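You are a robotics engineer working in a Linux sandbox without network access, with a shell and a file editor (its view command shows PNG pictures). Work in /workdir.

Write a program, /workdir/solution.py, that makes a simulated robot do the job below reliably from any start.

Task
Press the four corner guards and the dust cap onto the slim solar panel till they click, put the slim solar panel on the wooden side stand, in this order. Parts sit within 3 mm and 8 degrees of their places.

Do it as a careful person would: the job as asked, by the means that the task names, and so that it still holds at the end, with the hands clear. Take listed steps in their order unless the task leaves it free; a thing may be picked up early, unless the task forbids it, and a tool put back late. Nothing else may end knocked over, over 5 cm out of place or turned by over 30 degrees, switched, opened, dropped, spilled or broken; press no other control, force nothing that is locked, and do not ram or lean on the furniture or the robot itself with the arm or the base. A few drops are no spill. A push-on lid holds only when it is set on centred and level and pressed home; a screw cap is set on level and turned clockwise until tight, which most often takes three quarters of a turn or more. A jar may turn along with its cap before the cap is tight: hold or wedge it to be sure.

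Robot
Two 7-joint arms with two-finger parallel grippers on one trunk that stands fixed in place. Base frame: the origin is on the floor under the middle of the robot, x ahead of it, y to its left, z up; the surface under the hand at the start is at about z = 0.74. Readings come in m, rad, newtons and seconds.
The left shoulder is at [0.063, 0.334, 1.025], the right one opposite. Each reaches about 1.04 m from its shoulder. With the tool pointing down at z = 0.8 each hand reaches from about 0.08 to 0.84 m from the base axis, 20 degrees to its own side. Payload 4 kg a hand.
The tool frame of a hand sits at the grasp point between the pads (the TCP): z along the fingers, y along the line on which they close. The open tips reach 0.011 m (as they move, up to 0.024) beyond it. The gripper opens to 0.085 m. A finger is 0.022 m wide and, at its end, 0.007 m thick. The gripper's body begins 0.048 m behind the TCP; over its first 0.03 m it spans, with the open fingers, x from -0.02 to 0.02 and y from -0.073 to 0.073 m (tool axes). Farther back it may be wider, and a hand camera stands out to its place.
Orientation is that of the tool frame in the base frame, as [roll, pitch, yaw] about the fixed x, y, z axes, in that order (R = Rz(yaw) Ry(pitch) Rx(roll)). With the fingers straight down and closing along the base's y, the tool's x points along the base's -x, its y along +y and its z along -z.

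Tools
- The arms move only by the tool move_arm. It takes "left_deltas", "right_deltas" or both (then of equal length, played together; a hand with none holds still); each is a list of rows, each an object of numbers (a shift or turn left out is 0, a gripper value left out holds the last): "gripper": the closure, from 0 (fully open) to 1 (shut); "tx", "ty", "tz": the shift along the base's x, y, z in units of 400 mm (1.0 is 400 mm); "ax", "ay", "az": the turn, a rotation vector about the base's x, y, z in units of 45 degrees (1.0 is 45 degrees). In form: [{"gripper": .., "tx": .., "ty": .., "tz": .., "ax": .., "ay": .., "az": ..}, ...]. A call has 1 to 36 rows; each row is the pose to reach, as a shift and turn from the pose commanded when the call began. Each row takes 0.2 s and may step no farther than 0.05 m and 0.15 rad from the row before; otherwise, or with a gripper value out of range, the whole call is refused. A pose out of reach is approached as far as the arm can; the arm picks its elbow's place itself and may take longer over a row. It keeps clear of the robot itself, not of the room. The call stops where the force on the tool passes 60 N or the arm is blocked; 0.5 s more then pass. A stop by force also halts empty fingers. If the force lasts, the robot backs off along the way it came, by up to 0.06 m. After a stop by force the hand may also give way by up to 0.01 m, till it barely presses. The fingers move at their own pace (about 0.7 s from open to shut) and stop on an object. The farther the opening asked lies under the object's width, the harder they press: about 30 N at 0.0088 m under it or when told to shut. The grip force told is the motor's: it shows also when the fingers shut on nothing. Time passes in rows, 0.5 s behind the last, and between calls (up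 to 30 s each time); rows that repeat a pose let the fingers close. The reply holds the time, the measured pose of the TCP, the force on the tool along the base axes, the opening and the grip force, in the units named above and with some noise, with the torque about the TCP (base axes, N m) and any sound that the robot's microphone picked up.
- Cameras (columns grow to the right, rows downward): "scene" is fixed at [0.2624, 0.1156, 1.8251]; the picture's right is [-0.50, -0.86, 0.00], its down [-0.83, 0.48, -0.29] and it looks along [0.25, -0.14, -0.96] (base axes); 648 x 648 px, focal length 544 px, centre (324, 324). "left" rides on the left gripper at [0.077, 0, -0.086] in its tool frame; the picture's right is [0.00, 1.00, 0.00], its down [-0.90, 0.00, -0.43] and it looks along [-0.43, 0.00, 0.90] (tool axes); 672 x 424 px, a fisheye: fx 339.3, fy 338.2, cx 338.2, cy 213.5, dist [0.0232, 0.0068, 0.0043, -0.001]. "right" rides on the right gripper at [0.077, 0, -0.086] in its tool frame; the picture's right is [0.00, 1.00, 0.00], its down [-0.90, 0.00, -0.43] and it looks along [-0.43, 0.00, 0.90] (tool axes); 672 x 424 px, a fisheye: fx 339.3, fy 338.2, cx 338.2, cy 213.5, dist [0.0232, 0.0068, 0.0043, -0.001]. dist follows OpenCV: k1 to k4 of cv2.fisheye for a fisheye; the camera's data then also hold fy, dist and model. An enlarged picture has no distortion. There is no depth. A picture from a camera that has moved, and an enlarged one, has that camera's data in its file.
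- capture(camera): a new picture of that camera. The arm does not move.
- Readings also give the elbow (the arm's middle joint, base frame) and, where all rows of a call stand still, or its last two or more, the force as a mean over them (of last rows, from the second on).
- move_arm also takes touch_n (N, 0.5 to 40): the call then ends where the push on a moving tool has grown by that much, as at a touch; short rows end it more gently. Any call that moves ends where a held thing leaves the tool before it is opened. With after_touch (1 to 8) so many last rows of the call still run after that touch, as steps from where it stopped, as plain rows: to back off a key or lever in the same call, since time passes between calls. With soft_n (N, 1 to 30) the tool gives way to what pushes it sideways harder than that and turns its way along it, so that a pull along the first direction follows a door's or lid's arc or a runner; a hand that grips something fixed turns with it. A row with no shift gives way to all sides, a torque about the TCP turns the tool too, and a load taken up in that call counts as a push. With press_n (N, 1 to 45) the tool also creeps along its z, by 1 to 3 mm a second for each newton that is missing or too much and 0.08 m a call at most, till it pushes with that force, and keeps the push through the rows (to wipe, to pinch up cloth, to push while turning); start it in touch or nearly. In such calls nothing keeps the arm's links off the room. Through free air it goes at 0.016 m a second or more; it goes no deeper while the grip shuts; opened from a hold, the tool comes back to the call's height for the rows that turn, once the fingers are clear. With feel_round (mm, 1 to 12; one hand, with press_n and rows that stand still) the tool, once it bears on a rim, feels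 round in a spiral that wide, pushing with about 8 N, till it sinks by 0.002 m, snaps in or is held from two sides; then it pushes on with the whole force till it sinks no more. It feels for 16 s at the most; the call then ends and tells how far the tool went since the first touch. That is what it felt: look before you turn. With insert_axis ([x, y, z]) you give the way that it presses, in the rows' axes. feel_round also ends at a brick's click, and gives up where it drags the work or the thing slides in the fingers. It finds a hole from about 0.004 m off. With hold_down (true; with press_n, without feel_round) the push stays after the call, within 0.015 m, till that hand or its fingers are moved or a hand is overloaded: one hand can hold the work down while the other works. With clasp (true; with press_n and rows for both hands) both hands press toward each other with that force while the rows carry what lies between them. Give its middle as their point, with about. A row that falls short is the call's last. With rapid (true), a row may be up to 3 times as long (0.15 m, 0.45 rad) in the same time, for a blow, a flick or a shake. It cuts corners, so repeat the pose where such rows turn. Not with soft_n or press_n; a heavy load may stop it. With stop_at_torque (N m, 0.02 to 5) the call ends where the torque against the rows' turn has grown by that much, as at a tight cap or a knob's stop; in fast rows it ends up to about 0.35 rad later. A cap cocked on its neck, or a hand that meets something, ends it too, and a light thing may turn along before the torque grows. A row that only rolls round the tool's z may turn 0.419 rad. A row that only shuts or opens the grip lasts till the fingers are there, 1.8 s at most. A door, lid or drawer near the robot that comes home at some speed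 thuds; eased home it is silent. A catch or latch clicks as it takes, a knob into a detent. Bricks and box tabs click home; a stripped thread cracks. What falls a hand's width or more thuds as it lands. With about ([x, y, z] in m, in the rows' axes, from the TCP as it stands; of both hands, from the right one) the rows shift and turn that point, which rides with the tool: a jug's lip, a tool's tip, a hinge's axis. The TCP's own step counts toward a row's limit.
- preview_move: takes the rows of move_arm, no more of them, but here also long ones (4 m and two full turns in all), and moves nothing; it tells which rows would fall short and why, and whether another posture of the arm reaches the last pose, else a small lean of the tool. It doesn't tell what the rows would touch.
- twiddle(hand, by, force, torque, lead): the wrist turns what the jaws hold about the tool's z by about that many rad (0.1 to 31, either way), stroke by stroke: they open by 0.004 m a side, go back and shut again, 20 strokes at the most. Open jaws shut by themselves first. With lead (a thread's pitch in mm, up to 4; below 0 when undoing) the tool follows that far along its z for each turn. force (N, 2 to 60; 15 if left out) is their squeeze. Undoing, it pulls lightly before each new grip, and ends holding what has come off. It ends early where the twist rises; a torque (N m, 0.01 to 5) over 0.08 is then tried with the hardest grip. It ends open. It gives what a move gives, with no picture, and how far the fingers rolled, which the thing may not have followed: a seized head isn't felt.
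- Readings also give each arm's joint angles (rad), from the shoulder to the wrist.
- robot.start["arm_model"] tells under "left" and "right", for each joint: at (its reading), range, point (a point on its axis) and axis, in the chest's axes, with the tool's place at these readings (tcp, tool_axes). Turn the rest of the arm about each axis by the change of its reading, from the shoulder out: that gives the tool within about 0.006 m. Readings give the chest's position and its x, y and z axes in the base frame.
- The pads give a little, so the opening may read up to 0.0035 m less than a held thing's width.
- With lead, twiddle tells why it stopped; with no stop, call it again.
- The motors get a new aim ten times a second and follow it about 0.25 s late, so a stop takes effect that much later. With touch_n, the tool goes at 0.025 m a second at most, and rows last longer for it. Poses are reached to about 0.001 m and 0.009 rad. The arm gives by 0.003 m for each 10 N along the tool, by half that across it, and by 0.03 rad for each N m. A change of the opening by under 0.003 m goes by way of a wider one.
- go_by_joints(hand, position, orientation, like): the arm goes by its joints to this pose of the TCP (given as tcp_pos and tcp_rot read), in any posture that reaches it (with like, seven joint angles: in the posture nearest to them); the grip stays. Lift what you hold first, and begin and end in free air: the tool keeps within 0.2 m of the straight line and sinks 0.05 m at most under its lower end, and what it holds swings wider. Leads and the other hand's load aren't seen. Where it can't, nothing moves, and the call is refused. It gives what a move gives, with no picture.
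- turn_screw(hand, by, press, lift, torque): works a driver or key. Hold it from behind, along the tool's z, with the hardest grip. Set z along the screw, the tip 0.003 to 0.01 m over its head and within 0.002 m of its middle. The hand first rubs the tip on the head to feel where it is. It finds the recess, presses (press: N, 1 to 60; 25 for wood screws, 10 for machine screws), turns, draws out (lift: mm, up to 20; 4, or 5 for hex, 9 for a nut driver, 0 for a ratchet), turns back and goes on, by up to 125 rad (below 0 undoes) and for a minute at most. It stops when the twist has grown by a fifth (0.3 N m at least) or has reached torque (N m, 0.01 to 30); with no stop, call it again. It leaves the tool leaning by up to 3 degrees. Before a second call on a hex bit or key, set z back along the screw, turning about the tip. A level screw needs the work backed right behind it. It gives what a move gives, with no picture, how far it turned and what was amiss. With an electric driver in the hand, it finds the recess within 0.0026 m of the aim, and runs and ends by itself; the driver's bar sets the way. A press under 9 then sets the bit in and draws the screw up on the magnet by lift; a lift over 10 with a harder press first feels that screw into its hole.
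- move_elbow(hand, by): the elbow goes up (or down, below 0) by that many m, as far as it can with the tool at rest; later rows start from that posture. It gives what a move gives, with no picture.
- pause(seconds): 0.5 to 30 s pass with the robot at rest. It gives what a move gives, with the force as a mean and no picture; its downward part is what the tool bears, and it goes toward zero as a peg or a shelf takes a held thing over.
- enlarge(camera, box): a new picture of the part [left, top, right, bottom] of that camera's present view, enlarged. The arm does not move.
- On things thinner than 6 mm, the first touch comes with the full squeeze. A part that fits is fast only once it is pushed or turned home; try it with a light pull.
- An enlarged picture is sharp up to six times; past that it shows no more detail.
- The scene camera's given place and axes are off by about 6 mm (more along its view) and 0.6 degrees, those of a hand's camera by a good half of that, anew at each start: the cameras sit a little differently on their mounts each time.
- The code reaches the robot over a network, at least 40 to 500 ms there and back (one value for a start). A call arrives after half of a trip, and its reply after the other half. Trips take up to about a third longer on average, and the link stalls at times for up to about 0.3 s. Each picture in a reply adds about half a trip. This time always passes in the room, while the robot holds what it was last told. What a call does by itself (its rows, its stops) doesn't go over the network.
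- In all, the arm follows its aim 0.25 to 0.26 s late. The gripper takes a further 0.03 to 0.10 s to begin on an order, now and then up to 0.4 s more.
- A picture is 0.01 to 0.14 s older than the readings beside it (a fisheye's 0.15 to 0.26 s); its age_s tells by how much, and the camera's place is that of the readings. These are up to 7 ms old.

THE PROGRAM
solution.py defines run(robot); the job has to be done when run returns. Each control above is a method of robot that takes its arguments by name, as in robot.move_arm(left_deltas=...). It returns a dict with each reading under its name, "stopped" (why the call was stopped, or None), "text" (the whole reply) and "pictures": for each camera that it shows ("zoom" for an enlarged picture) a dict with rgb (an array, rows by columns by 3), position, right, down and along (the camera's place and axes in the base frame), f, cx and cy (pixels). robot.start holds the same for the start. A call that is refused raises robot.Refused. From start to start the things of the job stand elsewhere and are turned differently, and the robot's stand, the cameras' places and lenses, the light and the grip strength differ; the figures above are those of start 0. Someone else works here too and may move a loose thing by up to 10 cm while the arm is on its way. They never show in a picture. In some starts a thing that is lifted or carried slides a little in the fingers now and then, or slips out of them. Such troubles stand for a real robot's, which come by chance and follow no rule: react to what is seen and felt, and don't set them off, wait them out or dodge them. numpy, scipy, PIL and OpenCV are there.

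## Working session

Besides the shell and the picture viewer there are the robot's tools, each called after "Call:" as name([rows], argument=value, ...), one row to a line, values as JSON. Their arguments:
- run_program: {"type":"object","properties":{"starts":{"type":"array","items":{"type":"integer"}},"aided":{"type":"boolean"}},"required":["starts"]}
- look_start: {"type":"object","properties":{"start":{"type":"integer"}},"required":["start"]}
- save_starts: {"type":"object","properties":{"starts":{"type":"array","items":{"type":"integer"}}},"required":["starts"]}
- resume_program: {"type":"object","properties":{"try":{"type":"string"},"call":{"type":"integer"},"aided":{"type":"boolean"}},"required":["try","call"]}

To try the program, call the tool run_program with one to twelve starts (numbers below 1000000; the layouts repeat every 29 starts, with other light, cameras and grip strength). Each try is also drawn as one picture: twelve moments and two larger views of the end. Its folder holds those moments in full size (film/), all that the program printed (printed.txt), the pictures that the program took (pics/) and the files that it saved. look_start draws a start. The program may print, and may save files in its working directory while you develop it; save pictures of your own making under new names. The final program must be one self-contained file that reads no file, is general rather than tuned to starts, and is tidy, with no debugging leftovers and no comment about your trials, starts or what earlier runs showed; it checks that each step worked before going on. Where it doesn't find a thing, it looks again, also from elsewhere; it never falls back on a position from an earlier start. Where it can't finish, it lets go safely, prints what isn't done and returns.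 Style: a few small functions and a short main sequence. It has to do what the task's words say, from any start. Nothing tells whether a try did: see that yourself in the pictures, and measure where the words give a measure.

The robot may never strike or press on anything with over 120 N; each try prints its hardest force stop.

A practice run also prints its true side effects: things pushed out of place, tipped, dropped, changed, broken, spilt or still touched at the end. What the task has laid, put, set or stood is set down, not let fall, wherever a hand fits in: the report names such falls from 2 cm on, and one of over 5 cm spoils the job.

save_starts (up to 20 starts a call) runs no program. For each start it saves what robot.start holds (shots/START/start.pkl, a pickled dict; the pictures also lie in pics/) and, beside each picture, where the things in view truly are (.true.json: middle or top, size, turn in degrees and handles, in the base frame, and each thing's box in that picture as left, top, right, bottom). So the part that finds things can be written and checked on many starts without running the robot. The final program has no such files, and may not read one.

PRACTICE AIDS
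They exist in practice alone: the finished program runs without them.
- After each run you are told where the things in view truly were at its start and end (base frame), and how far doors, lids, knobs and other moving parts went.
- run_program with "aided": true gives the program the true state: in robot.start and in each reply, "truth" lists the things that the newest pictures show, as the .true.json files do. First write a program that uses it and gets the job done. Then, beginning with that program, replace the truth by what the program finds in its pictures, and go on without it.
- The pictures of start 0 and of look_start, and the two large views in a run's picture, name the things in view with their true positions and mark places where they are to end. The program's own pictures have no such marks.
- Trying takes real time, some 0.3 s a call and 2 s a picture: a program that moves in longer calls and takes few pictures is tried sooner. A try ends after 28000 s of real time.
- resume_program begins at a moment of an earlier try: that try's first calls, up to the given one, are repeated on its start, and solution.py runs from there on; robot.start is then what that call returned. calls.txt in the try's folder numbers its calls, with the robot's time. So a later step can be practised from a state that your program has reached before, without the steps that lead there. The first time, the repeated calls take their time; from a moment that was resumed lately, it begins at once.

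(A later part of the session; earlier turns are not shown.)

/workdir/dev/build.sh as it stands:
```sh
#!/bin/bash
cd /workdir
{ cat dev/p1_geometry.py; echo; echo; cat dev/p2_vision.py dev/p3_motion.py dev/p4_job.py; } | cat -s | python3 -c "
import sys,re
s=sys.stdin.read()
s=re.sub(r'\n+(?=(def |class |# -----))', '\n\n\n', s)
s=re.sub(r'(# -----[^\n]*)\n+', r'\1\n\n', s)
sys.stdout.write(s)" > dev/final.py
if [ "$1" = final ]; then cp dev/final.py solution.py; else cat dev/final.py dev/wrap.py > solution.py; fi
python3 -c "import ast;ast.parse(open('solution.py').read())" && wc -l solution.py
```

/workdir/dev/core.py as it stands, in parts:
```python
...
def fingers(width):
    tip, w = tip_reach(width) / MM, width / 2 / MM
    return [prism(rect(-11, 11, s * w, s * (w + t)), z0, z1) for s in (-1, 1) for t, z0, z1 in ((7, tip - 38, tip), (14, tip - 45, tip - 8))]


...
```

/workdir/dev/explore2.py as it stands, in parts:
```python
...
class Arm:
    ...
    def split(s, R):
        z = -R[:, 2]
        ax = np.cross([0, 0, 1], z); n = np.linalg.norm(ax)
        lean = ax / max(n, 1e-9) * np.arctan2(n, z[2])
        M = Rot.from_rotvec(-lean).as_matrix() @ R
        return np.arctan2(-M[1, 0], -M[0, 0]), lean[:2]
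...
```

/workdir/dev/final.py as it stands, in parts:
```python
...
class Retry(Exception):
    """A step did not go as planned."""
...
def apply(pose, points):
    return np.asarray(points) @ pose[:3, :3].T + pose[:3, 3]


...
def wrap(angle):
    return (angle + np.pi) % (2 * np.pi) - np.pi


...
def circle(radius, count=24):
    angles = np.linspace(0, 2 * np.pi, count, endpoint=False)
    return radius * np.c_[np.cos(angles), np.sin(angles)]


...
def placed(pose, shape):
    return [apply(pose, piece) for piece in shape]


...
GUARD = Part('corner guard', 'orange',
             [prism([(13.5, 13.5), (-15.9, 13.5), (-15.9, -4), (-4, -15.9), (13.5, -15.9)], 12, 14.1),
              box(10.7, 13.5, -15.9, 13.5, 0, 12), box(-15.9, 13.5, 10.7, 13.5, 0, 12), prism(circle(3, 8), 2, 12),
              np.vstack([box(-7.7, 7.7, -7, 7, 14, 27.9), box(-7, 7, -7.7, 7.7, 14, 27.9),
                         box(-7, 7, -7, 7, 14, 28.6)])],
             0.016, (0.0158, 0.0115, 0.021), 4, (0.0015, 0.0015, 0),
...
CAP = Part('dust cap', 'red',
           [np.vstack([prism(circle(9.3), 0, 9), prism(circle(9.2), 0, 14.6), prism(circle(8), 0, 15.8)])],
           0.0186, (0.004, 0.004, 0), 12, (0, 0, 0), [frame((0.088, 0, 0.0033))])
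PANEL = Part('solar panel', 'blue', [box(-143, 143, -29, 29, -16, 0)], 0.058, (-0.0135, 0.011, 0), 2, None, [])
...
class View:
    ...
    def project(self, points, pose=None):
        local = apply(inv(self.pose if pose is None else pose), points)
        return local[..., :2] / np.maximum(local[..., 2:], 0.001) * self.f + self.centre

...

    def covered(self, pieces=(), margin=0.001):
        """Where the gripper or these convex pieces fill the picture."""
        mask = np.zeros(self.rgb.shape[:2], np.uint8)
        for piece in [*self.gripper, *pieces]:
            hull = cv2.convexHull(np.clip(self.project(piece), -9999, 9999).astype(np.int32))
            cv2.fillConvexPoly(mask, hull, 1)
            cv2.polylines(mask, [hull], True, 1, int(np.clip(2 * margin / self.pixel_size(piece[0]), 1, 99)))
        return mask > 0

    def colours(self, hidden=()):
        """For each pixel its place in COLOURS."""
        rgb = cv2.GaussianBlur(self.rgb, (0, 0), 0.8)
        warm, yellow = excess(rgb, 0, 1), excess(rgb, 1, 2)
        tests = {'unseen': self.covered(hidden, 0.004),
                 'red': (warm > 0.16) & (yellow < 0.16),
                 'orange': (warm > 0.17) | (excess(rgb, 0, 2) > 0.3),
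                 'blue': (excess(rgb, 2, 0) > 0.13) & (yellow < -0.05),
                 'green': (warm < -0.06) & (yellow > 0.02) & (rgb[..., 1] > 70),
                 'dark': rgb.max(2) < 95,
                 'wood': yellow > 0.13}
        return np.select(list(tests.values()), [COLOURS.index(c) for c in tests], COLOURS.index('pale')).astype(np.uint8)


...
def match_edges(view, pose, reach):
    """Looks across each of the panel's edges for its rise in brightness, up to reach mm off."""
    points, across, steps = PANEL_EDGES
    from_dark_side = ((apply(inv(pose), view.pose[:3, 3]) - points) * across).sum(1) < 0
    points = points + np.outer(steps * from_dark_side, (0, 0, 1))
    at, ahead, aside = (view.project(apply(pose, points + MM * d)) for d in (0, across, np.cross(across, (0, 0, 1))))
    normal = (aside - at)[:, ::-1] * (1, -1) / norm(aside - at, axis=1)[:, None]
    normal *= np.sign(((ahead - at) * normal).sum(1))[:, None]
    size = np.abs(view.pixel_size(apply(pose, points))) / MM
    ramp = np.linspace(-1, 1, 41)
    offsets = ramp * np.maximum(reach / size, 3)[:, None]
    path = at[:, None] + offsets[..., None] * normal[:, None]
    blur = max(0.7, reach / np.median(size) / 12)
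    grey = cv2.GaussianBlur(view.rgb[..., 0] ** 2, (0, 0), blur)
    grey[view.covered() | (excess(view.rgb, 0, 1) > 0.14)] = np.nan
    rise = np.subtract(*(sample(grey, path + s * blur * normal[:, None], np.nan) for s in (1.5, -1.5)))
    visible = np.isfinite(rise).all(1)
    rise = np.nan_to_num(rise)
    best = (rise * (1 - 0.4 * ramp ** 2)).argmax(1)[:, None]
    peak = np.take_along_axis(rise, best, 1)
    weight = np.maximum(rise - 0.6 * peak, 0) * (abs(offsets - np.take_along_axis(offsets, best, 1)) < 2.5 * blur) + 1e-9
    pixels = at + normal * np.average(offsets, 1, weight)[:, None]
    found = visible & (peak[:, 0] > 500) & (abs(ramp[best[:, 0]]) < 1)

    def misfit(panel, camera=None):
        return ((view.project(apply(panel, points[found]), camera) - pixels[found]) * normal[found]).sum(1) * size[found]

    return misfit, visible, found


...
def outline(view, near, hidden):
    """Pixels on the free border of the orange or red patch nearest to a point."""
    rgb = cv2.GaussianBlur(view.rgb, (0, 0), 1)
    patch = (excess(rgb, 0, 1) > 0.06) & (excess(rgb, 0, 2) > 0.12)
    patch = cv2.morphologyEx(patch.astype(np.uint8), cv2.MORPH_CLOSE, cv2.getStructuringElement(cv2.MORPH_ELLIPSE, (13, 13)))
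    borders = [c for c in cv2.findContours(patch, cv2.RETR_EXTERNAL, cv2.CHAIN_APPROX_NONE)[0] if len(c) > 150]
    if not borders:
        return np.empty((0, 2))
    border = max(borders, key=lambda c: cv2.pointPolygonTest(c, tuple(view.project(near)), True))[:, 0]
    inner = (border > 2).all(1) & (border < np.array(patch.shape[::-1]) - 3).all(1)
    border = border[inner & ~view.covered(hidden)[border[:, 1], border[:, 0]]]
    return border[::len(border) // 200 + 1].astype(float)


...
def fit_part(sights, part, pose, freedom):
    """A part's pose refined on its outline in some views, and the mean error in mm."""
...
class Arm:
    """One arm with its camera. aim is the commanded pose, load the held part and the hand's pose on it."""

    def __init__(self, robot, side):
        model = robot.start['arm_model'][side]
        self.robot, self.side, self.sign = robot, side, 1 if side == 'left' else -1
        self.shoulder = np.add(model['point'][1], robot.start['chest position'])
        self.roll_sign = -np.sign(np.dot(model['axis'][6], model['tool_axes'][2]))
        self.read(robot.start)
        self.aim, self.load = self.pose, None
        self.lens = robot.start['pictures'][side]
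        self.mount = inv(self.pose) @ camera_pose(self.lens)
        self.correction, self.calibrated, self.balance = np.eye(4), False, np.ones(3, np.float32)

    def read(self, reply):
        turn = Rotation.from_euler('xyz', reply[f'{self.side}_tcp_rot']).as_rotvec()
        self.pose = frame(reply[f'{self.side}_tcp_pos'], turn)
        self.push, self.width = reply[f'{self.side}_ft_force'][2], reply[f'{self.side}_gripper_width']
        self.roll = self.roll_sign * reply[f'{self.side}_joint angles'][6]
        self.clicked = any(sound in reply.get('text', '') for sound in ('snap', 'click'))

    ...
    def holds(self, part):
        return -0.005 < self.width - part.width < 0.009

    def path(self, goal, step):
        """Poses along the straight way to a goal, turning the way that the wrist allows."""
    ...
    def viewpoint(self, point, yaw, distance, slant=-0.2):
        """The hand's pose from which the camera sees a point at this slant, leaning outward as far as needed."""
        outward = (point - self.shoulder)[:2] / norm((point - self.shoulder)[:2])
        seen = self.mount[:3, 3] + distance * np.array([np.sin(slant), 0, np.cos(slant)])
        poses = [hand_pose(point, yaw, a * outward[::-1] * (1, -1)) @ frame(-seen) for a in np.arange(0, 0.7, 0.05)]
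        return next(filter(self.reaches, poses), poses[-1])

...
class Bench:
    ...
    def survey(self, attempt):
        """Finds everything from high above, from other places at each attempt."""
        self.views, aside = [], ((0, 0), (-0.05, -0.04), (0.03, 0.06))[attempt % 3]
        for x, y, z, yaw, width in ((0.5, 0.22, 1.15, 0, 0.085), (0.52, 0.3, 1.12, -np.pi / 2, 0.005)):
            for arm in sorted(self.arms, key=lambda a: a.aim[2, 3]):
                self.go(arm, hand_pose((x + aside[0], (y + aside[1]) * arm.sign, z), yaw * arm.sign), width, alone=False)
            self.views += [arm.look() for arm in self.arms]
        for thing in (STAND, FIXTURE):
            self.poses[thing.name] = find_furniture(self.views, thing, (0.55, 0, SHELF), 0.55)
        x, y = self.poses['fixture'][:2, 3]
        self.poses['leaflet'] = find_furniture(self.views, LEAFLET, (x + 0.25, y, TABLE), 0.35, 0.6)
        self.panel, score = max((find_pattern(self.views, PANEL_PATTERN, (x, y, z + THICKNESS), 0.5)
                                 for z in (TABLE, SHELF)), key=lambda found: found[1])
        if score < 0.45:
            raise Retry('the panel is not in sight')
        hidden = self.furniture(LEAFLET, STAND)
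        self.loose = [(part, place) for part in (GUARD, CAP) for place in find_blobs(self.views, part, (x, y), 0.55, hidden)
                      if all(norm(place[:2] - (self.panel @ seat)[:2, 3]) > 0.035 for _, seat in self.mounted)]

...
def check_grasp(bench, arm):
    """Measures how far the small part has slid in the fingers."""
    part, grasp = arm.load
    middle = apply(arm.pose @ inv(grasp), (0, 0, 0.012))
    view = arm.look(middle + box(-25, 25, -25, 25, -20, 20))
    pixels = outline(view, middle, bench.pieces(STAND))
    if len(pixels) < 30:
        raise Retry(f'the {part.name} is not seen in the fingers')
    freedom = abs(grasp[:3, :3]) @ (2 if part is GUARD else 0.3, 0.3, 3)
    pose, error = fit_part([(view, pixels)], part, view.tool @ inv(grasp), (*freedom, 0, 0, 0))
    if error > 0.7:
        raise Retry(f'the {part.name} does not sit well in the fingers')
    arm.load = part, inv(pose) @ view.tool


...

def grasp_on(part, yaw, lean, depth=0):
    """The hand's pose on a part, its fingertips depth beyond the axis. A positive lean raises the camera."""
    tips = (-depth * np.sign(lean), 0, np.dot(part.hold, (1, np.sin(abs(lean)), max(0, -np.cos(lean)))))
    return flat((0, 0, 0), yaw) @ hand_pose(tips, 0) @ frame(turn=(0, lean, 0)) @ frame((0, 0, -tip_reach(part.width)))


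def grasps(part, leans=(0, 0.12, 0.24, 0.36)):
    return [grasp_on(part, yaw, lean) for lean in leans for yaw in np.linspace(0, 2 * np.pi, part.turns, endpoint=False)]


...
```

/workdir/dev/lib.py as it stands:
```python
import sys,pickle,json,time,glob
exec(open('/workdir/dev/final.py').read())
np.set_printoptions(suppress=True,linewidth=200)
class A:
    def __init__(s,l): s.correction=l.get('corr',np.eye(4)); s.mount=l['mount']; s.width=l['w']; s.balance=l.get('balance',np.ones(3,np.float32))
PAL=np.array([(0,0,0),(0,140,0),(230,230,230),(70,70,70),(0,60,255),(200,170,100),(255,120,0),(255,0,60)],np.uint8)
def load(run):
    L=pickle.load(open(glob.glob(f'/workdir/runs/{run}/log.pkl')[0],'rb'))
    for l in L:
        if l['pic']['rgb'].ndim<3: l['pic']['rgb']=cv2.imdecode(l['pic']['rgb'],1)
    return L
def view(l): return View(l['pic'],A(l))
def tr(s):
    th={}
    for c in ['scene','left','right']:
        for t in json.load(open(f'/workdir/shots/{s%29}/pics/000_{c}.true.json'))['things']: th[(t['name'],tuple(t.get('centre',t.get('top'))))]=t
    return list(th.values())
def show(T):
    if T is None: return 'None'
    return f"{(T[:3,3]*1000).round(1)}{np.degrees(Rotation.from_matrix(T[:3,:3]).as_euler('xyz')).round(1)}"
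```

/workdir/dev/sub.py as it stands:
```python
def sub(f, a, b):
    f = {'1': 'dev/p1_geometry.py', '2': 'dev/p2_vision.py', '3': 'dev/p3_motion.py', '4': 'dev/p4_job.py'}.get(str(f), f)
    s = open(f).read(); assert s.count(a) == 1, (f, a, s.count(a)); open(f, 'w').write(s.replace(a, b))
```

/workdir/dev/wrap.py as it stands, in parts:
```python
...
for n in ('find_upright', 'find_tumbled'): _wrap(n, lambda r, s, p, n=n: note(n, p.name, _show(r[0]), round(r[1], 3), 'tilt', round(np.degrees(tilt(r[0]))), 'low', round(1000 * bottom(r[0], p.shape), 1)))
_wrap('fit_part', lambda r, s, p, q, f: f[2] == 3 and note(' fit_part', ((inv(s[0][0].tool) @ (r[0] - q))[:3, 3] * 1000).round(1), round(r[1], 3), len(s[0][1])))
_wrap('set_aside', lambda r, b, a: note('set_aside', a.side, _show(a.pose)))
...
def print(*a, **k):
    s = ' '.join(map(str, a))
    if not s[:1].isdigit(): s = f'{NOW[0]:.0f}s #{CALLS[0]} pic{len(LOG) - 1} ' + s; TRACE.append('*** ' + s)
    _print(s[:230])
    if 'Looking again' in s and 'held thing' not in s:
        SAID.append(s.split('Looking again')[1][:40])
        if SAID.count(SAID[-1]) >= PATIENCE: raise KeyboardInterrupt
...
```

View /workdir/v/a.png

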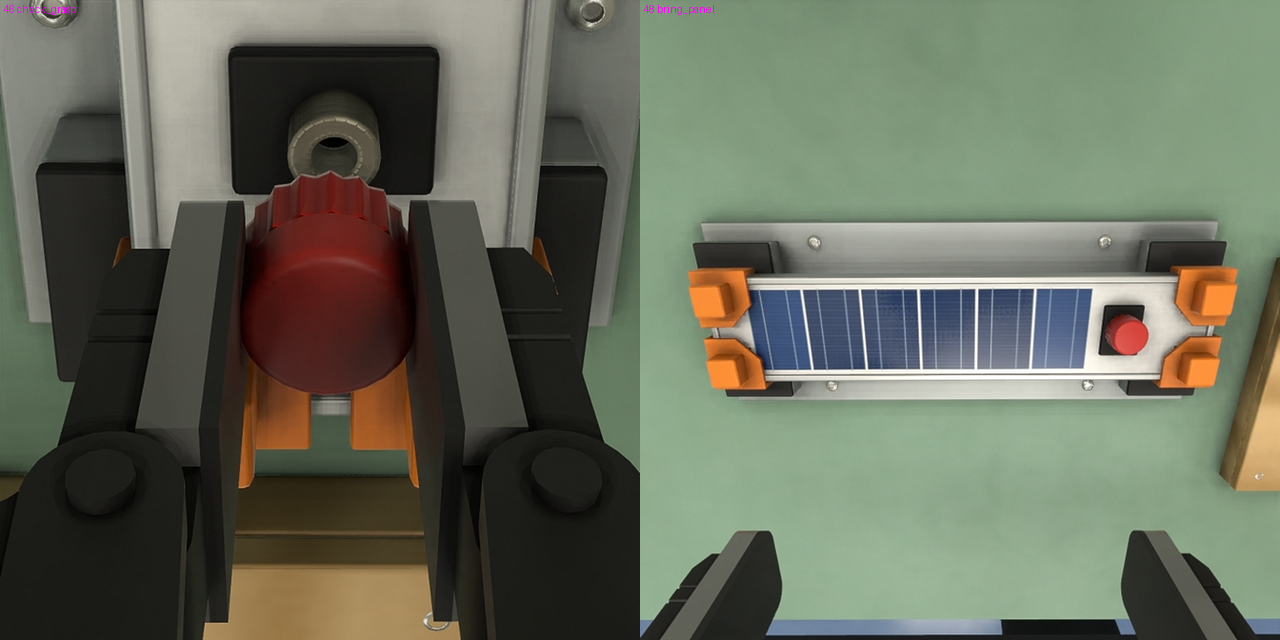

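```bash
cd /workdir && python - <<'EOF'
exec(open('dev/sub.py').read())
sub(1, "0.0186, (0.004, 0.004, 0), 12,", "0.0186, (0.004, 0.008, -0.004), 12,")
sub(4, '''def grasps(part, leans=(0, 0.12, 0.24, 0.36)):
    return [grasp_on(part, yaw, lean) for lean in leans for yaw in np.linspace(0, 2 * np.pi, part.turns, endpoint=False)]
''', '''def grasps(part, leans=np.arange(0, 0.9, 0.12)):
    yaws = np.linspace(0, 2 * np.pi, part.turns, endpoint=False)
    return [grasp_on(part, yaw, lean, 0.006 * lean) for lean, yaw in product(leans, yaws)]
''')
sub(4, "def grasp_on(part, yaw, lean, depth=0):", "def grasp_on(part, yaw, lean, depth):")
EOF
dev/build.sh; python dev/t22.py | tail -4 | cut -c1-300
```

```text
1102 solution.py
dust cap 96
   lean 1.0 world 0.67 sep 0.0 cover 0.27;   lean 1.2 world 0.47 sep 0.0 cover 0.57;   lean 1.4 world 0.27 sep 0.0 cover 0.90;   lean 1.6 world 0.07 sep 0.0 cover 0.93;   lean 1.8 world 0.13 sep 0.0 cover 1.00;   lean 2.0 world 0.33 sep 0.0 cover 1.00;   lean 2.2 world 0.53 sep 0.0 cover 0.73;   lea
dust cap 180
   lean 2.4 world 0.74 sep 0.0 cover 0.80;   lean 2.6 world 0.54 sep 0.0 cover 0.57;
```

Call:
run_program(starts=[49,52,53,54,55,56,57,31,76,77])

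```text
start 49: the program ran to its end; ended at 454 s after 290 calls; force stops 0; side effects: none; picture: runs/022_start49/film.png
truly, at the start (base frame, m): corner guard middle [0.498, -0.004, 0.754], turned 12.0 degrees; corner guard middle [0.691, 0.196, 0.754], turned 91.0 degrees; corner guard middle [0.51, -0.063, 0.754], turned -162.0 degrees; corner guard middle [0.477, 0.091, 0.754], turned -33.0 degrees; dust cap middle [0.844, 0.048, 0.748], turned 110.0 degrees; slim solar panel middle [0.658, -0.052, 0.777], turned -90.0 degrees; wooden side stand top [0.618, -0.397, 0.764], turned -90.0 degrees
truly, at the end (base frame, m): corner guard middle [0.601, -0.524, 0.784], turned -180.0 degrees; corner guard middle [0.6, -0.266, 0.784], turned 91.0 degrees; corner guard middle [0.637, -0.524, 0.784], turned -90.0 degrees; corner guard middle [0.635, -0.266, 0.784], turned 0.0 degrees; dust cap middle [0.619, -0.483, 0.791], turned 137.0 degrees; slim solar panel middle [0.618, -0.395, 0.777], turned -90.0 degrees; wooden side stand top [0.618, -0.397, 0.764], turned -90.0 degrees; spring plunger middle [0.518, -0.647, 0.773], turned -90.0 degrees; spring plunger middle [0.568, -0.647, 0.773], turned -90.0 degrees; spring plunger middle [0.618, -0.647, 0.773], turned -90.0 degrees; plunger holder middle [0.618, -0.647, 0.748], turned -90.0 degrees; spring plunger middle [0.668, -0.647, 0.773], turned -90.0 degrees
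139s #95 pic18 Looking again: the fingers missed the corner guard.
301s #195 pic34 Looking again: the dust cap does not sit well in the fingers.
449s #287 pic49 Done: all five parts have clicked in, and the panel lies on the stand.

start 52: the program ran to its end; ended at 384 s after 252 calls; force stops 0; side effects: none; picture: runs/022_start52/film.png
truly, at the start (base frame, m): corner guard middle [0.394, 0.206, 0.754], turned 56.0 degrees; corner guard middle [0.713, 0.143, 0.754], turned 45.0 degrees; corner guard middle [0.647, 0.207, 0.754], turned 59.0 degrees; corner guard middle [0.442, -0.14, 0.754], turned 147.0 degrees; dust cap middle [0.427, -0.193, 0.748], turned 11.0 degrees; slim solar panel middle [0.558, -0.052, 0.777], turned -90.0 degrees; wooden side stand top [0.518, -0.397, 0.764], turned -90.0 degrees; leaflet middle [0.842, -0.167, 0.873], turned -84.0 degrees
truly, at the end (base frame, m): corner guard middle [0.536, -0.269, 0.784], turned 0.0 degrees; corner guard middle [0.503, -0.527, 0.784], turned -179.0 degrees; corner guard middle [0.501, -0.27, 0.784], turned 90.0 degrees; corner guard middle [0.538, -0.527, 0.784], turned -90.0 degrees; dust cap middle [0.52, -0.486, 0.791], turned 12.0 degrees; slim solar panel middle [0.52, -0.398, 0.777], turned -90.0 degrees; wooden side stand top [0.518, -0.397, 0.764], turned -90.0 degrees; spring plunger middle [0.418, -0.647, 0.773], turned -90.0 degrees; spring plunger middle [0.468, -0.647, 0.773], turned -90.0 degrees; spring plunger middle [0.518, -0.647, 0.773], turned -90.0 degrees; spring plunger middle [0.568, -0.647, 0.773], turned -90.0 degrees; plunger holder middle [0.518, -0.647, 0.748], turned -90.0 degrees; black plug middle [0.654, 0.494, 0.746], turned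 -90.0 degrees; spring plunger middle [0.618, -0.647, 0.773], turned -90.0 degrees
254s #174 pic25 Looking again: the fingers missed the dust cap.
380s #249 pic38 Done: all five parts have clicked in, and the panel lies on the stand.

start 53: the program ran to its end; ended at 364 s after 218 calls; force stops 0; side effects: none; picture: runs/022_start53/film.png
truly, at the start (base frame, m): corner guard middle [0.486, 0.124, 0.754], turned 131.0 degrees; corner guard middle [0.465, 0.211, 0.754], turned -149.0 degrees; corner guard middle [0.467, -0.048, 0.754], turned -118.0 degrees; corner guard middle [0.429, 0.143, 0.754], turned -136.0 degrees; dust cap middle [0.735, 0.157, 0.748], turned -75.0 degrees; slim solar panel middle [0.608, 0.048, 0.777], turned -90.0 degrees; wooden side stand top [0.568, -0.297, 0.764], turned -90.0 degrees; leaflet middle [0.805, -0.109, 0.873], turned -100.0 degrees
truly, at the end (base frame, m): corner guard middle [0.551, -0.426, 0.784], turned -180.0 degrees; corner guard middle [0.55, -0.169, 0.784], turned 90.0 degrees; corner guard middle [0.587, -0.426, 0.784], turned -90.0 degrees; corner guard middle [0.586, -0.168, 0.784], turned 0.0 degrees; dust cap middle [0.569, -0.385, 0.791], turned -75.0 degrees; slim solar panel middle [0.568, -0.297, 0.777], turned -90.0 degrees; wooden side stand top [0.568, -0.297, 0.764], turned -90.0 degrees; spring plunger middle [0.468, -0.547, 0.773], turned -90.0 degrees; spring plunger middle [0.518, -0.547, 0.773], turned -90.0 degrees; spring plunger middle [0.568, -0.547, 0.773], turned -90.0 degrees; plunger holder middle [0.568, -0.547, 0.748], turned -90.0 degrees; spring plunger middle [0.618, -0.547, 0.773], turned -90.0 degrees; spring plunger middle [0.668,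 -0.547, 0.773], turned -90.0 degrees; union nut middle [0.453, -0.696, 0.747], turned 90.0 degrees
357s #215 pic30 Done: all five parts have clicked in, and the panel lies on the stand.

start 54: the program ran to its end; ended at 362 s after 211 calls; force stops 0; side effects: none; picture: runs/022_start54/film.png
truly, at the start (base frame, m): corner guard middle [0.524, 0.292, 0.754], turned 45.0 degrees; corner guard middle [0.4, 0.369, 0.754], turned -156.0 degrees; corner guard middle [0.363, 0.015, 0.754], turned -147.0 degrees; corner guard middle [0.557, 0.356, 0.754], turned 70.0 degrees; dust cap middle [0.44, 0.171, 0.748], turned -64.0 degrees; slim solar panel middle [0.647, 0.187, 0.756], turned -80.0 degrees; wooden side stand top [0.518, -0.247, 0.764], turned -90.0 degrees; black plug middle [0.654, 0.644, 0.746], turned -90.0 degrees
truly, at the end (base frame, m): corner guard middle [0.499, -0.377, 0.784], turned 179.0 degrees; corner guard middle [0.503, -0.12, 0.784], turned 89.0 degrees; corner guard middle [0.534, -0.378, 0.784], turned -91.0 degrees; corner guard middle [0.539, -0.12, 0.784], turned -1.0 degrees; dust cap middle [0.517, -0.337, 0.791], turned -64.0 degrees; slim solar panel middle [0.519, -0.249, 0.777], turned -91.0 degrees; wooden side stand top [0.518, -0.247, 0.764], turned -90.0 degrees; spring plunger middle [0.418, -0.497, 0.773], turned -90.0 degrees; spring plunger middle [0.468, -0.497, 0.773], turned -90.0 degrees; spring plunger middle [0.518, -0.497, 0.773], turned -90.0 degrees; spring plunger middle [0.568, -0.497, 0.773], turned -90.0 degrees; plunger holder middle [0.518, -0.497, 0.748], turned -90.0 degrees; spring plunger middle [0.618, -0.497, 0.773], turned -90.0 degrees; union nut middle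 [0.403, -0.646, 0.747], turned 90.0 degrees; union nut middle [0.411, -0.713, 0.747], turned 90.0 degrees
184s #95 feel True
355s #208 pic32 Done: all five parts have clicked in, and the panel lies on the stand.

start 55: the program ran to its end; ended at 408 s after 236 calls; force stops 0; side effects: none; picture: runs/022_start55/film.png
truly, at the start (base frame, m): corner guard middle [0.552, 0.203, 0.754], turned 110.0 degrees; corner guard middle [0.468, -0.049, 0.754], turned 148.0 degrees; corner guard middle [0.76, -0.048, 0.754], turned 25.0 degrees; corner guard middle [0.745, 0.147, 0.754], turned -54.0 degrees; dust cap middle [0.517, 0.011, 0.748], turned -174.0 degrees; slim solar panel middle [0.658, -0.002, 0.777], turned -90.0 degrees; wooden side stand top [0.618, -0.347, 0.764], turned -90.0 degrees
truly, at the end (base frame, m): corner guard middle [0.6, -0.216, 0.784], turned 90.0 degrees; corner guard middle [0.601, -0.474, 0.784], turned -180.0 degrees; corner guard middle [0.637, -0.474, 0.784], turned -90.0 degrees; corner guard middle [0.636, -0.216, 0.784], turned 0.0 degrees; dust cap middle [0.619, -0.433, 0.791], turned -170.0 degrees; slim solar panel middle [0.619, -0.345, 0.777], turned -90.0 degrees; wooden side stand top [0.618, -0.347, 0.764], turned -90.0 degrees; spring plunger middle [0.518, -0.597, 0.773], turned -90.0 degrees; spring plunger middle [0.568, -0.597, 0.773], turned -90.0 degrees; spring plunger middle [0.618, -0.597, 0.773], turned -90.0 degrees; plunger holder middle [0.618, -0.597, 0.748], turned -90.0 degrees; spring plunger middle [0.668, -0.597, 0.773], turned -90.0 degrees
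358s #209 feel True
402s #233 pic32 Done: all five parts have clicked in, and the panel lies on the stand.

start 56: the program ran to its end; ended at 408 s after 243 calls; force stops 0; side effects: none; picture: runs/022_start56/film.png
truly, at the start (base frame, m): corner guard middle [0.595, 0.244, 0.754], turned -143.0 degrees; corner guard middle [0.562, 0.304, 0.754], turned 159.0 degrees; corner guard middle [0.743, 0.101, 0.754], turned -17.0 degrees; corner guard middle [0.444, 0.078, 0.754], turned -171.0 degrees; dust cap middle [0.412, -0.025, 0.748], turned 58.0 degrees; slim solar panel middle [0.608, 0.048, 0.777], turned -90.0 degrees; wooden side stand top [0.568, -0.297, 0.764], turned -90.0 degrees
truly, at the end (base frame, m): corner guard middle [0.551, -0.166, 0.784], turned 91.0 degrees; corner guard middle [0.586, -0.167, 0.784], turned 0.0 degrees; corner guard middle [0.55, -0.424, 0.784], turned -180.0 degrees; corner guard middle [0.586, -0.424, 0.784], turned -91.0 degrees; dust cap middle [0.568, -0.383, 0.791], turned 57.0 degrees; slim solar panel middle [0.568, -0.295, 0.777], turned -90.0 degrees; wooden side stand top [0.568, -0.297, 0.764], turned -90.0 degrees; spring plunger middle [0.468, -0.547, 0.773], turned -90.0 degrees; spring plunger middle [0.518, -0.547, 0.773], turned -90.0 degrees; spring plunger middle [0.568, -0.547, 0.773], turned -90.0 degrees; plunger holder middle [0.568, -0.547, 0.748], turned -90.0 degrees; spring plunger middle [0.618, -0.547, 0.773], turned -90.0 degrees; spring plunger middle [0.668, -0.547, 0.773], turned -90.0 degrees; union nut middle [0.453, -0.696, 0.747], turned 90.0 degrees
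122s #63 pic15 Looking again: the fingers missed the corner guard.
403s #240 pic38 Done: all five parts have clicked in, and the panel lies on the stand.

start 57: the program ran to its end; ended at 438 s after 279 calls; force stops 0; side effects: none; picture: runs/022_start57/film.png
truly, at the start (base frame, m): corner guard middle [0.388, 0.05, 0.754], turned 9.0 degrees; corner guard middle [0.592, 0.157, 0.754], turned -166.0 degrees; corner guard middle [0.701, 0.135, 0.754], turned -161.0 degrees; corner guard middle [0.458, -0.243, 0.754], turned 178.0 degrees; dust cap middle [0.693, 0.007, 0.748], turned -117.0 degrees; slim solar panel middle [0.494, -0.08, 0.756], turned -7.0 degrees; wooden side stand top [0.568, -0.397, 0.764], turned -90.0 degrees; black plug middle [0.704, 0.494, 0.746], turned -90.0 degrees
truly, at the end (base frame, m): corner guard middle [0.549, -0.527, 0.784], turned -180.0 degrees; corner guard middle [0.548, -0.27, 0.784], turned 90.0 degrees; corner guard middle [0.584, -0.269, 0.784], turned 0.0 degrees; corner guard middle [0.585, -0.527, 0.784], turned -90.0 degrees; dust cap middle [0.567, -0.486, 0.791], turned -84.0 degrees; slim solar panel middle [0.567, -0.398, 0.777], turned -90.0 degrees; wooden side stand top [0.568, -0.397, 0.764], turned -90.0 degrees; spring plunger middle [0.468, -0.647, 0.773], turned -90.0 degrees; spring plunger middle [0.518, -0.647, 0.773], turned -90.0 degrees; spring plunger middle [0.568, -0.647, 0.773], turned -90.0 degrees; plunger holder middle [0.568, -0.647, 0.748], turned -90.0 degrees; spring plunger middle [0.618, -0.647, 0.773], turned -90.0 degrees; black plug middle [0.704, 0.494, 0.746], turned -90.0 degrees; spring plunger middle [0.668, -0.647, 0.773], turned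 -90.0 degrees
121s #59 pic14 Looking again: the fingers missed the corner guard.
433s #276 pic40 Done: all five parts have clicked in, and the panel lies on the stand.

start 31: the program ran to its end; ended at 320 s after 207 calls; force stops 0; side effects: none; picture: runs/022_start31/film.png
truly, at the start (base frame, m): corner guard middle [0.668, 0.136, 0.754], turned -163.0 degrees; corner guard middle [0.375, -0.002, 0.754], turned 137.0 degrees; corner guard middle [0.428, 0.112, 0.754], turned -40.0 degrees; corner guard middle [0.406, 0.213, 0.754], turned 152.0 degrees; dust cap middle [0.347, 0.073, 0.748], turned -33.0 degrees; slim solar panel middle [0.558, 0.098, 0.777], turned -90.0 degrees; wooden side stand top [0.518, -0.247, 0.764], turned -90.0 degrees; leaflet middle [0.837, -0.015, 0.873], turned -80.0 degrees; spring plunger middle [0.518, -0.497, 0.773], turned -90.0 degrees; spring plunger middle [0.568, -0.497, 0.773], turned -90.0 degrees; spring plunger middle [0.468, -0.497, 0.773], turned -90.0 degrees; spring plunger middle [0.618, -0.497, 0.773], turned -90.0 degrees; spring plunger middle [0.418, -0.497, 0.773], turned -90.0 degrees; plunger holder middle [0.518, -0.497, 0.748], turned -90.0 degrees
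truly, at the end (base frame, m): corner guard middle [0.536, -0.117, 0.784], turned 0.0 degrees; corner guard middle [0.5, -0.375, 0.784], turned 180.0 degrees; corner guard middle [0.535, -0.375, 0.784], turned -91.0 degrees; corner guard middle [0.5, -0.117, 0.784], turned 90.0 degrees; dust cap middle [0.518, -0.334, 0.791], turned -33.0 degrees; slim solar panel middle [0.518, -0.246, 0.777], turned -90.0 degrees; wooden side stand top [0.518, -0.247, 0.764], turned -90.0 degrees; spring plunger middle [0.418, -0.497, 0.773], turned -90.0 degrees; spring plunger middle [0.468, -0.497, 0.773], turned -90.0 degrees; spring plunger middle [0.518, -0.497, 0.773], turned -90.0 degrees; spring plunger middle [0.568, -0.497, 0.773], turned -90.0 degrees; plunger holder middle [0.518, -0.497, 0.748], turned -90.0 degrees; spring plunger middle [0.618, -0.497, 0.773], turned -90.0 degrees; union nut middle [0.403, -0.646, 0.747], turned 90.0 degrees; union nut middle [0.411, -0.713, 0.747], turned 90.0 degrees
314s #204 pic30 Done: all five parts have clicked in, and the panel lies on the stand.

start 76: the program ran to its end; ended at 495 s after 303 calls; force stops 0; side effects: pg cap is still touched; picture: runs/022_start76/film.png
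truly, at the start (base frame, m): corner guard middle [0.531, 0.261, 0.754], turned -92.0 degrees; corner guard middle [0.532, 0.119, 0.754], turned -151.0 degrees; corner guard middle [0.776, 0.209, 0.754], turned 29.0 degrees; corner guard middle [0.563, -0.171, 0.754], turned 164.0 degrees; dust cap middle [0.467, -0.003, 0.748], turned 10.0 degrees; slim solar panel middle [0.652, -0.011, 0.757], turned -170.0 degrees; wooden side stand top [0.618, -0.397, 0.764], turned -90.0 degrees
truly, at the end (base frame, m): corner guard middle [0.645, 0.077, 0.784], turned 88.0 degrees; corner guard middle [0.681, 0.076, 0.784], turned -1.0 degrees; corner guard middle [0.639, -0.18, 0.784], turned 179.0 degrees; corner guard middle [0.675, -0.181, 0.784], turned -91.0 degrees; dust cap middle [0.657, -0.138, 0.818], turned -116.0 degrees; slim solar panel middle [0.66, -0.052, 0.777], turned -91.0 degrees; wooden side stand top [0.618, -0.397, 0.764], turned -90.0 degrees; leaflet middle [0.946, -0.143, 0.873], turned -96.0 degrees
278s #196 pic27 Looking again: the fingers missed the dust cap.
341s #225 pic36 Looking again: the dust cap does not sit well in the fingers.
418s #264 pic45 Looking again: the dust cap does not sit well in the fingers.
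494s #303 pic54 Looking again: the dust cap does not sit well in the fingers.
aborted

start 77: the program ran to its end; ended at 345 s after 245 calls; force stops 0; side effects: none; picture: runs/022_start77/film.png
truly, at the start (base frame, m): corner guard middle [0.532, 0.311, 0.754], turned 43.0 degrees; corner guard middle [0.602, 0.38, 0.754], turned -43.0 degrees; corner guard middle [0.492, 0.223, 0.754], turned -174.0 degrees; corner guard middle [0.755, 0.275, 0.754], turned -37.0 degrees; dust cap middle [0.558, 0.231, 0.748], turned -100.0 degrees; slim solar panel middle [0.612, 0.1, 0.757], turned -173.0 degrees; wooden side stand top [0.618, -0.247, 0.764], turned -90.0 degrees; black plug middle [0.754, 0.644, 0.746], turned -90.0 degrees
truly, at the end (base frame, m): corner guard middle [0.601, -0.12, 0.784], turned 90.0 degrees; corner guard middle [0.636, -0.12, 0.784], turned 0.0 degrees; corner guard middle [0.635, -0.377, 0.784], turned -90.0 degrees; corner guard middle [0.6, -0.377, 0.784], turned -180.0 degrees; dust cap middle [0.618, -0.16, 0.791], turned 169.0 degrees; slim solar panel middle [0.618, -0.248, 0.777], turned 90.0 degrees; wooden side stand top [0.618, -0.247, 0.764], turned -90.0 degrees; spring plunger middle [0.518, -0.497, 0.773], turned -90.0 degrees; spring plunger middle [0.568, -0.497, 0.773], turned -90.0 degrees; spring plunger middle [0.618, -0.497, 0.773], turned -90.0 degrees; plunger holder middle [0.618, -0.497, 0.748], turned -90.0 degrees; union nut middle [0.503, -0.646, 0.747], turned 90.0 degrees; spring plunger middle [0.668, -0.497, 0.773], turned -90.0 degrees; union nut middle [0.511, -0.713, 0.747], turned 90.0 degrees; spring plunger middle [0.718, -0.497, 0.773], turned -90.0 degrees
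340s #242 pic32 Done: all five parts have clicked in, and the panel lies on the stand.
```

```bash
cd /workdir && grep -E 'fit_part|feel' runs/022*/trace.txt | awk '{$1="";print}' | cut -c1-60 | tr '\n' ';' | cut -c1-3500; echo; cat > dev/t24.py <<'EOF'
exec(open('/workdir/dev/lib.py').read())
from PIL import Image
ims=[]
for a in sys.argv[1:]:
    run,i=a.split(':'); l=load(run)[int(i)]; v=view(l); part=GUARD if l['load'][0]==GUARD.name else CAP; grasp=l['load'][1]
    middle=apply(l['pose']@inv(grasp),(0,0,0.012)); px=outline(v,middle,l['parts'])
    im=np.clip(v.rgb,0,255).astype(np.uint8).copy()
    for p in placed(v.tool@inv(grasp),part.shape): cv2.polylines(im,[cv2.convexHull(v.project(p).astype(np.int32))],True,(0,255,255),1)
    for p in px: cv2.circle(im,tuple(p.astype(int)),2,(255,255,0),-1)
    ims.append(cv2.resize(im,(440,440),interpolation=cv2.INTER_AREA))
ims+=[ims[0]*0]*(-len(ims)%4)
Image.fromarray(np.vstack([np.hstack(ims[i:i+4]) for i in range(0,len(ims),4)])).save('/workdir/v/a.png')
EOF
python dev/t24.py 022_start76:36 022_start76:45 022_start76:54 022_start49:34
```

```text
 #160 fit_part [-0.6 -0.1 0.2] 0.147 159; #195 fit_part [ 4.2 0.3 -7.5] 2.206 145; #245 fit_part [-0. 0.3 -0.6] 0.467 106; #204 fit_part [-0. 0.6 -0.7] 0.223 173; #172 fit_part [0.2 0.7 0.2] 0.197 168; #95 feel True; #168 fit_part [-0.4 -0.1 0.1] 0.151 154; #199 fit_part [-0.2 0.7 0.8] 0.171 102; #209 feel True; #196 fit_part [0.1 0.7 0.5] 0.256 194; #235 fit_part [-0. 0.7 0.2] 0.154 103; #225 fit_part [ 0.4 0.7 -0.3] 0.782 103; #264 fit_part [ 2.5 0.8 -3.4] 3.35 141; #303 fit_part [ 2.7 0.7 -3.7] 2.999 148; #197 fit_part [ 0.6 -0.6 1.6] 0.197 101;
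```

View /workdir/v/a.png

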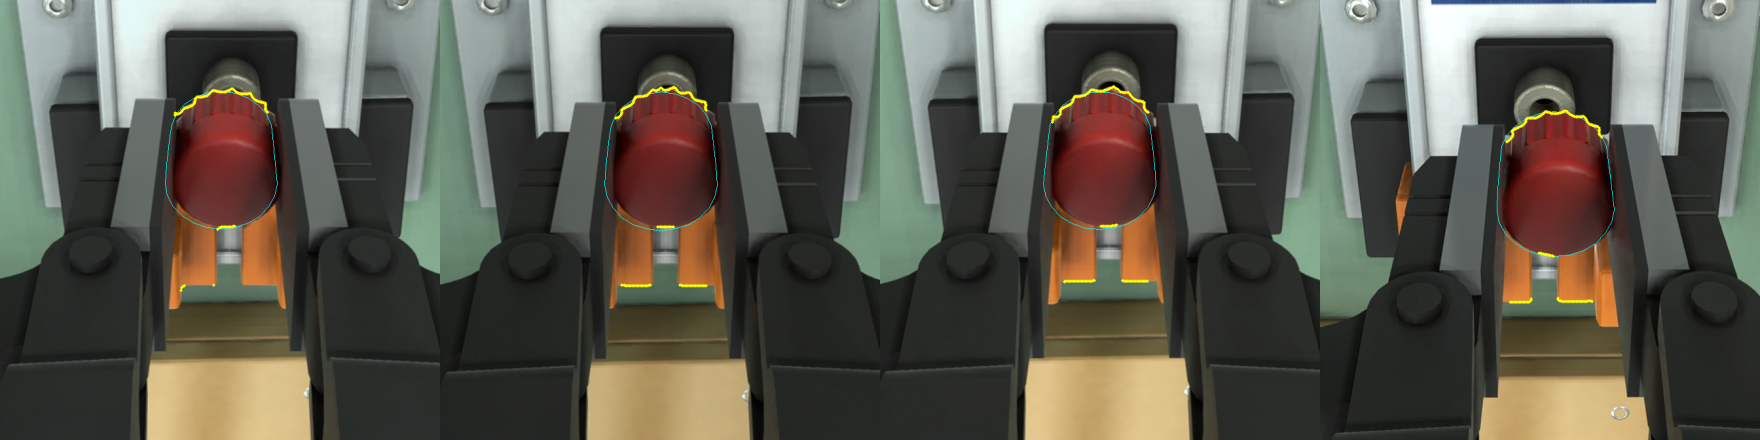

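```bash
cd /workdir && python - <<'EOF'
exec(open('dev/sub.py').read())
sub(2, '''    def covered(self, pieces=(), margin=0.001):
        """Where the gripper or these convex pieces fill the picture."""
        mask = np.zeros(self.rgb.shape[:2], np.uint8)
        for piece in [*self.gripper, *pieces]:
''', '''    def covered(self, pieces, margin):
        """Where these convex pieces fill the picture."""
        mask = np.zeros(self.rgb.shape[:2], np.uint8)
        for piece in pieces:
''')
sub(2, "'unseen': self.covered(hidden, 0.004),", "'unseen': self.covered([*self.gripper, *hidden], 0.004),")
sub(2, "grey[view.covered() | ", "grey[view.covered(view.gripper, 0.001) | ")
sub(2, '''    border = border[inner & ~view.covered(hidden)[border[:, 1], border[:, 0]]]
''', '''    covered = view.covered(view.gripper, 0.001) | view.covered(hidden, 0.003)
    border = border[inner & ~covered[border[:, 1], border[:, 0]]]
''')
sub(4, '''    """Measures how far the small part has slid in the fingers."""
    part, grasp = arm.load
    middle''', '''    """Measures how far the small part has slid in the fingers, where its outline is clear enough."""
    part, grasp = arm.load
    if not arm.holds(part):
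        raise Retry(f'the {part.name} is no longer in the fingers')
    middle''')
sub(4, '''    if len(pixels) < 30:
        raise Retry(f'the {part.name} is not seen in the fingers')
    freedom = abs(grasp[:3, :3]) @ (2 if part is GUARD else 0.3, 0.3, 3)
    pose, error = fit_part([(view, pixels)], part, view.tool @ inv(grasp), (*freedom, 0, 0, 0))
    if error > 0.7:
        raise Retry(f'the {part.name} does not sit well in the fingers')
    arm.load = part, inv(pose) @ view.tool
''', '''    if len(pixels) > 30:
        freedom = abs(grasp[:3, :3]) @ (2 if part is GUARD else 0.3, 0.3, 3)
        pose, error = fit_part([(view, pixels)], part, view.tool @ inv(grasp), (*freedom, 0, 0, 0))
        if error < 0.5:
            arm.load = part, inv(pose) @ view.tool
''')
sub(3, "np.array([np.sin(slant), 0, np.cos(slant)])", "np.array([np.sin(slant), self.sway, np.cos(slant)])")
sub(3, "        self.aim, self.load = self.pose, None\n", "        self.aim, self.load, self.sway = self.pose, None, 0\n")
sub(3, '''    """One arm with its camera. aim is the commanded pose, load the held part and the hand's pose on it."""
''', '''    """One arm with its camera.

    aim is the commanded pose, load the held part and the hand's pose on it, sway a sideways slant of its views.
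    """
''')
sub(4, '''        """Finds everything from high above, from other places at each attempt."""
        self.views, aside = [], ((0, 0), (-0.05, -0.04), (0.03, 0.06))[attempt % 3]
''', '''        """Finds everything from high above. At each attempt these and the later views are taken from other places."""
        self.views, aside = [], ((0, 0), (-0.05, -0.04), (0.03, 0.06))[attempt % 3]
        for arm in self.arms:
            arm.sway = 2.5 * aside[1]
''')
sub('dev/wrap.py', "f[2] == 3 and note", "abs(f[2] - 3) < .1 and note")
EOF
dev/build.sh; cat > dev/t25.py <<'EOF'
exec(open('/workdir/dev/lib.py').read())
import os
for run in sorted(os.path.basename(r) for p in sys.argv[1:] for r in glob.glob('/workdir/runs/'+p)):
    o=[]
    for i,l in enumerate(load(run)):
        if 'check_grasp' not in l['tag']: continue
        v=view(l); part=GUARD if l['load'][0]==GUARD.name else CAP; grasp=l['load'][1]
        middle=apply(l['pose']@inv(grasp),(0,0,0.012)); px=outline(v,middle,l['parts'])
        if len(px)<30: o.append(f'{i} none'); continue
        freedom = abs(grasp[:3, :3]) @ (2 if part is GUARD else 0.3, 0.3, 3); q=v.tool@inv(grasp)
        p,e=fit_part([(v,px)],part,q,(*freedom,0,0,0))
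        o.append(f"{i}{part.name[0]} {' '.join('%.1f'%x for x in (inv(v.tool)@(p-q))[:3,3]*1000)} e{e:.2f}")
    print(run[-2:],' | '.join(o))
EOF
OMP_NUM_THREADS=1 python dev/t25.py '022*' '021*' '014*'
```

```text
1108 solution.py
37 14c -0.3 -0.3 0.9 e0.10 | 17c -1.1 -0.3 0.1 e0.07 | 20c 0.5 0.1 -0.0 e0.09 | 23c 0.3 -0.0 0.1 e0.06 | 33d 0.1 -0.2 0.4 e0.14
39 14c -1.0 -0.2 -0.4 e0.06 | 17c 2.6 -0.4 0.9 e0.09 | 20c 0.6 0.1 -0.7 e0.09 | 23c 1.2 0.0 -0.4 e0.10 | 26d -0.1 0.2 -2.6 e0.19
40 22c 0.2 0.1 -0.8 e0.15 | 25c -0.4 0.4 -0.6 e0.10
41 16c 2.5 -0.1 0.1 e0.13 | 19c -0.5 0.2 -1.7 e0.06 | 22c 1.6 -0.2 -0.4 e0.08 | 25c 0.8 -0.4 1.2 e0.08 | 28d -0.1 -0.2 -1.7 e0.18
42 15c -1.1 -0.4 1.5 e0.05
43 16c -0.5 -0.2 -0.6 e0.06 | 19c 0.2 -0.2 0.7 e0.09 | 29c 1.0 -0.5 -0.7 e0.15 | 32c 1.0 -0.2 -0.5 e0.07 | 35d -0.1 -0.2 -0.4 e0.18
44 14c 0.3 0.3 -0.5 e0.07 | 17c -0.3 0.2 1.1 e0.13 | 20c 0.1 0.2 -0.7 e0.09 | 23c -0.3 0.3 -0.9 e0.09 | 26d -0.1 0.3 -0.3 e0.19 | 28d -0.4 -0.3 -4.6 e0.34 | 30d -0.3 -0.1 -2.0 e0.34 | 39d -0.1 0.3 0.2 e0.19
46 16c 1.0 0.1 -1.1 e0.07 | 18c -0.1 -0.1 0.2 e0.07 | 21c -0.1 -0.1 -0.3 e0.09 | 24c 1.3 -0.1 0.2 e0.08 | 27c 0.4 0.1 1.4 e0.12 | 30d 0.5 0.1 -0.2 e0.16
47 
48 
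49 
50 44c 1.2 0.6 -0.6 e0.08 | 47c 1.9 0.6 -0.6 e0.08 | 50c 1.0 0.6 -0.5 e0.11 | 53c 0.7 0.5 -0.3 e0.07 | 60d 0.2 0.6 0.1 e0.16
51 27c 0.0 0.4 -0.2 e0.10 | 30c -1.1 0.3 4.6 e0.08 | 33c 0.1 0.3 -0.2 e0.09 | 43c 0.6 0.4 -0.2 e0.09 | 46d 0.0 0.8 0.7 e0.19
31 14c 0.3 -0.1 -0.3 e0.07 | 17c -0.7 -0.2 0.5 e0.10 | 20c 0.3 -0.2 -0.5 e0.11 | 23c 0.5 0.8 0.1 e0.07 | 26d -0.6 -0.1 0.2 e0.15
49 14c 0.1 1.0 -0.6 e0.08 | 17c -0.0 1.0 1.8 e0.11 | 27c 0.3 0.2 -0.4 e0.06 | 30c -1.5 0.4 1.2 e0.09 | 34d -0.0 0.4 -0.0 e0.18 | 45d -0.1 0.3 -0.7 e0.20
52 14c -0.2 -0.1 0.1 e0.06 | 17c 0.2 -0.2 0.9 e0.12 | 21c 0.5 0.4 -0.0 e0.08 | 24c 0.2 0.5 1.5 e0.10 | 34d -0.0 0.6 -0.7 e0.22
53 14c 0.5 0.8 -0.6 e0.09 | 17c -0.2 0.7 1.1 e0.10 | 20c 0.5 0.6 -0.2 e0.08 | 23c -1.5 0.5 1.3 e0.08 | 26d 0.2 0.7 0.2 e0.20
54 16c 1.1 -0.0 -0.2 e0.09 | 19c 1.6 -0.2 0.5 e0.09 | 22c 0.8 -0.1 -0.5 e0.09 | 25c -0.1 -0.1 0.4 e0.10 | 28d -0.4 -0.1 0.1 e0.15
55 14c 0.9 0.3 -0.4 e0.06 | 18c -0.1 0.2 0.8 e0.11 | 22c 1.0 0.7 0.3 e0.12 | 25c -0.1 0.5 0.3 e0.08 | 28d -0.1 0.7 0.6 e0.19
56 14c 1.5 -0.2 1.3 e0.09 | 24c 0.9 -0.2 -0.4 e0.09 | 28c 0.1 0.6 -0.8 e0.12 | 31c 0.9 -0.4 -0.0 e0.10 | 34d 0.0 0.7 0.7 e0.18
57 23c 1.5 0.3 -0.2 e0.08 | 26c -0.2 0.3 1.3 e0.12 | 29c 0.1 0.8 -0.1 e0.08 | 32c 0.3 0.8 0.7 e0.08 | 36d 0.0 0.8 0.1 e0.17
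76 16c 0.9 -0.5 0.1 e0.07 | 20c 0.1 -0.5 1.0 e0.09 | 23c 0.4 0.8 0.4 e0.29 | 26c -0.1 0.9 0.9 e0.23 | 36d 0.2 0.7 0.2 e0.23 | 45d 0.0 0.8 1.1 e0.20 | 54d 0.1 0.8 0.9 e0.24
77 16c 1.7 -0.6 -0.2 e0.13 | 19c 1.4 -0.6 1.4 e0.11 | 22c 1.0 -0.6 -0.1 e0.08 | 25c -0.3 -0.4 4.9 e0.12 | 28d 0.1 -0.6 2.6 e0.20
```

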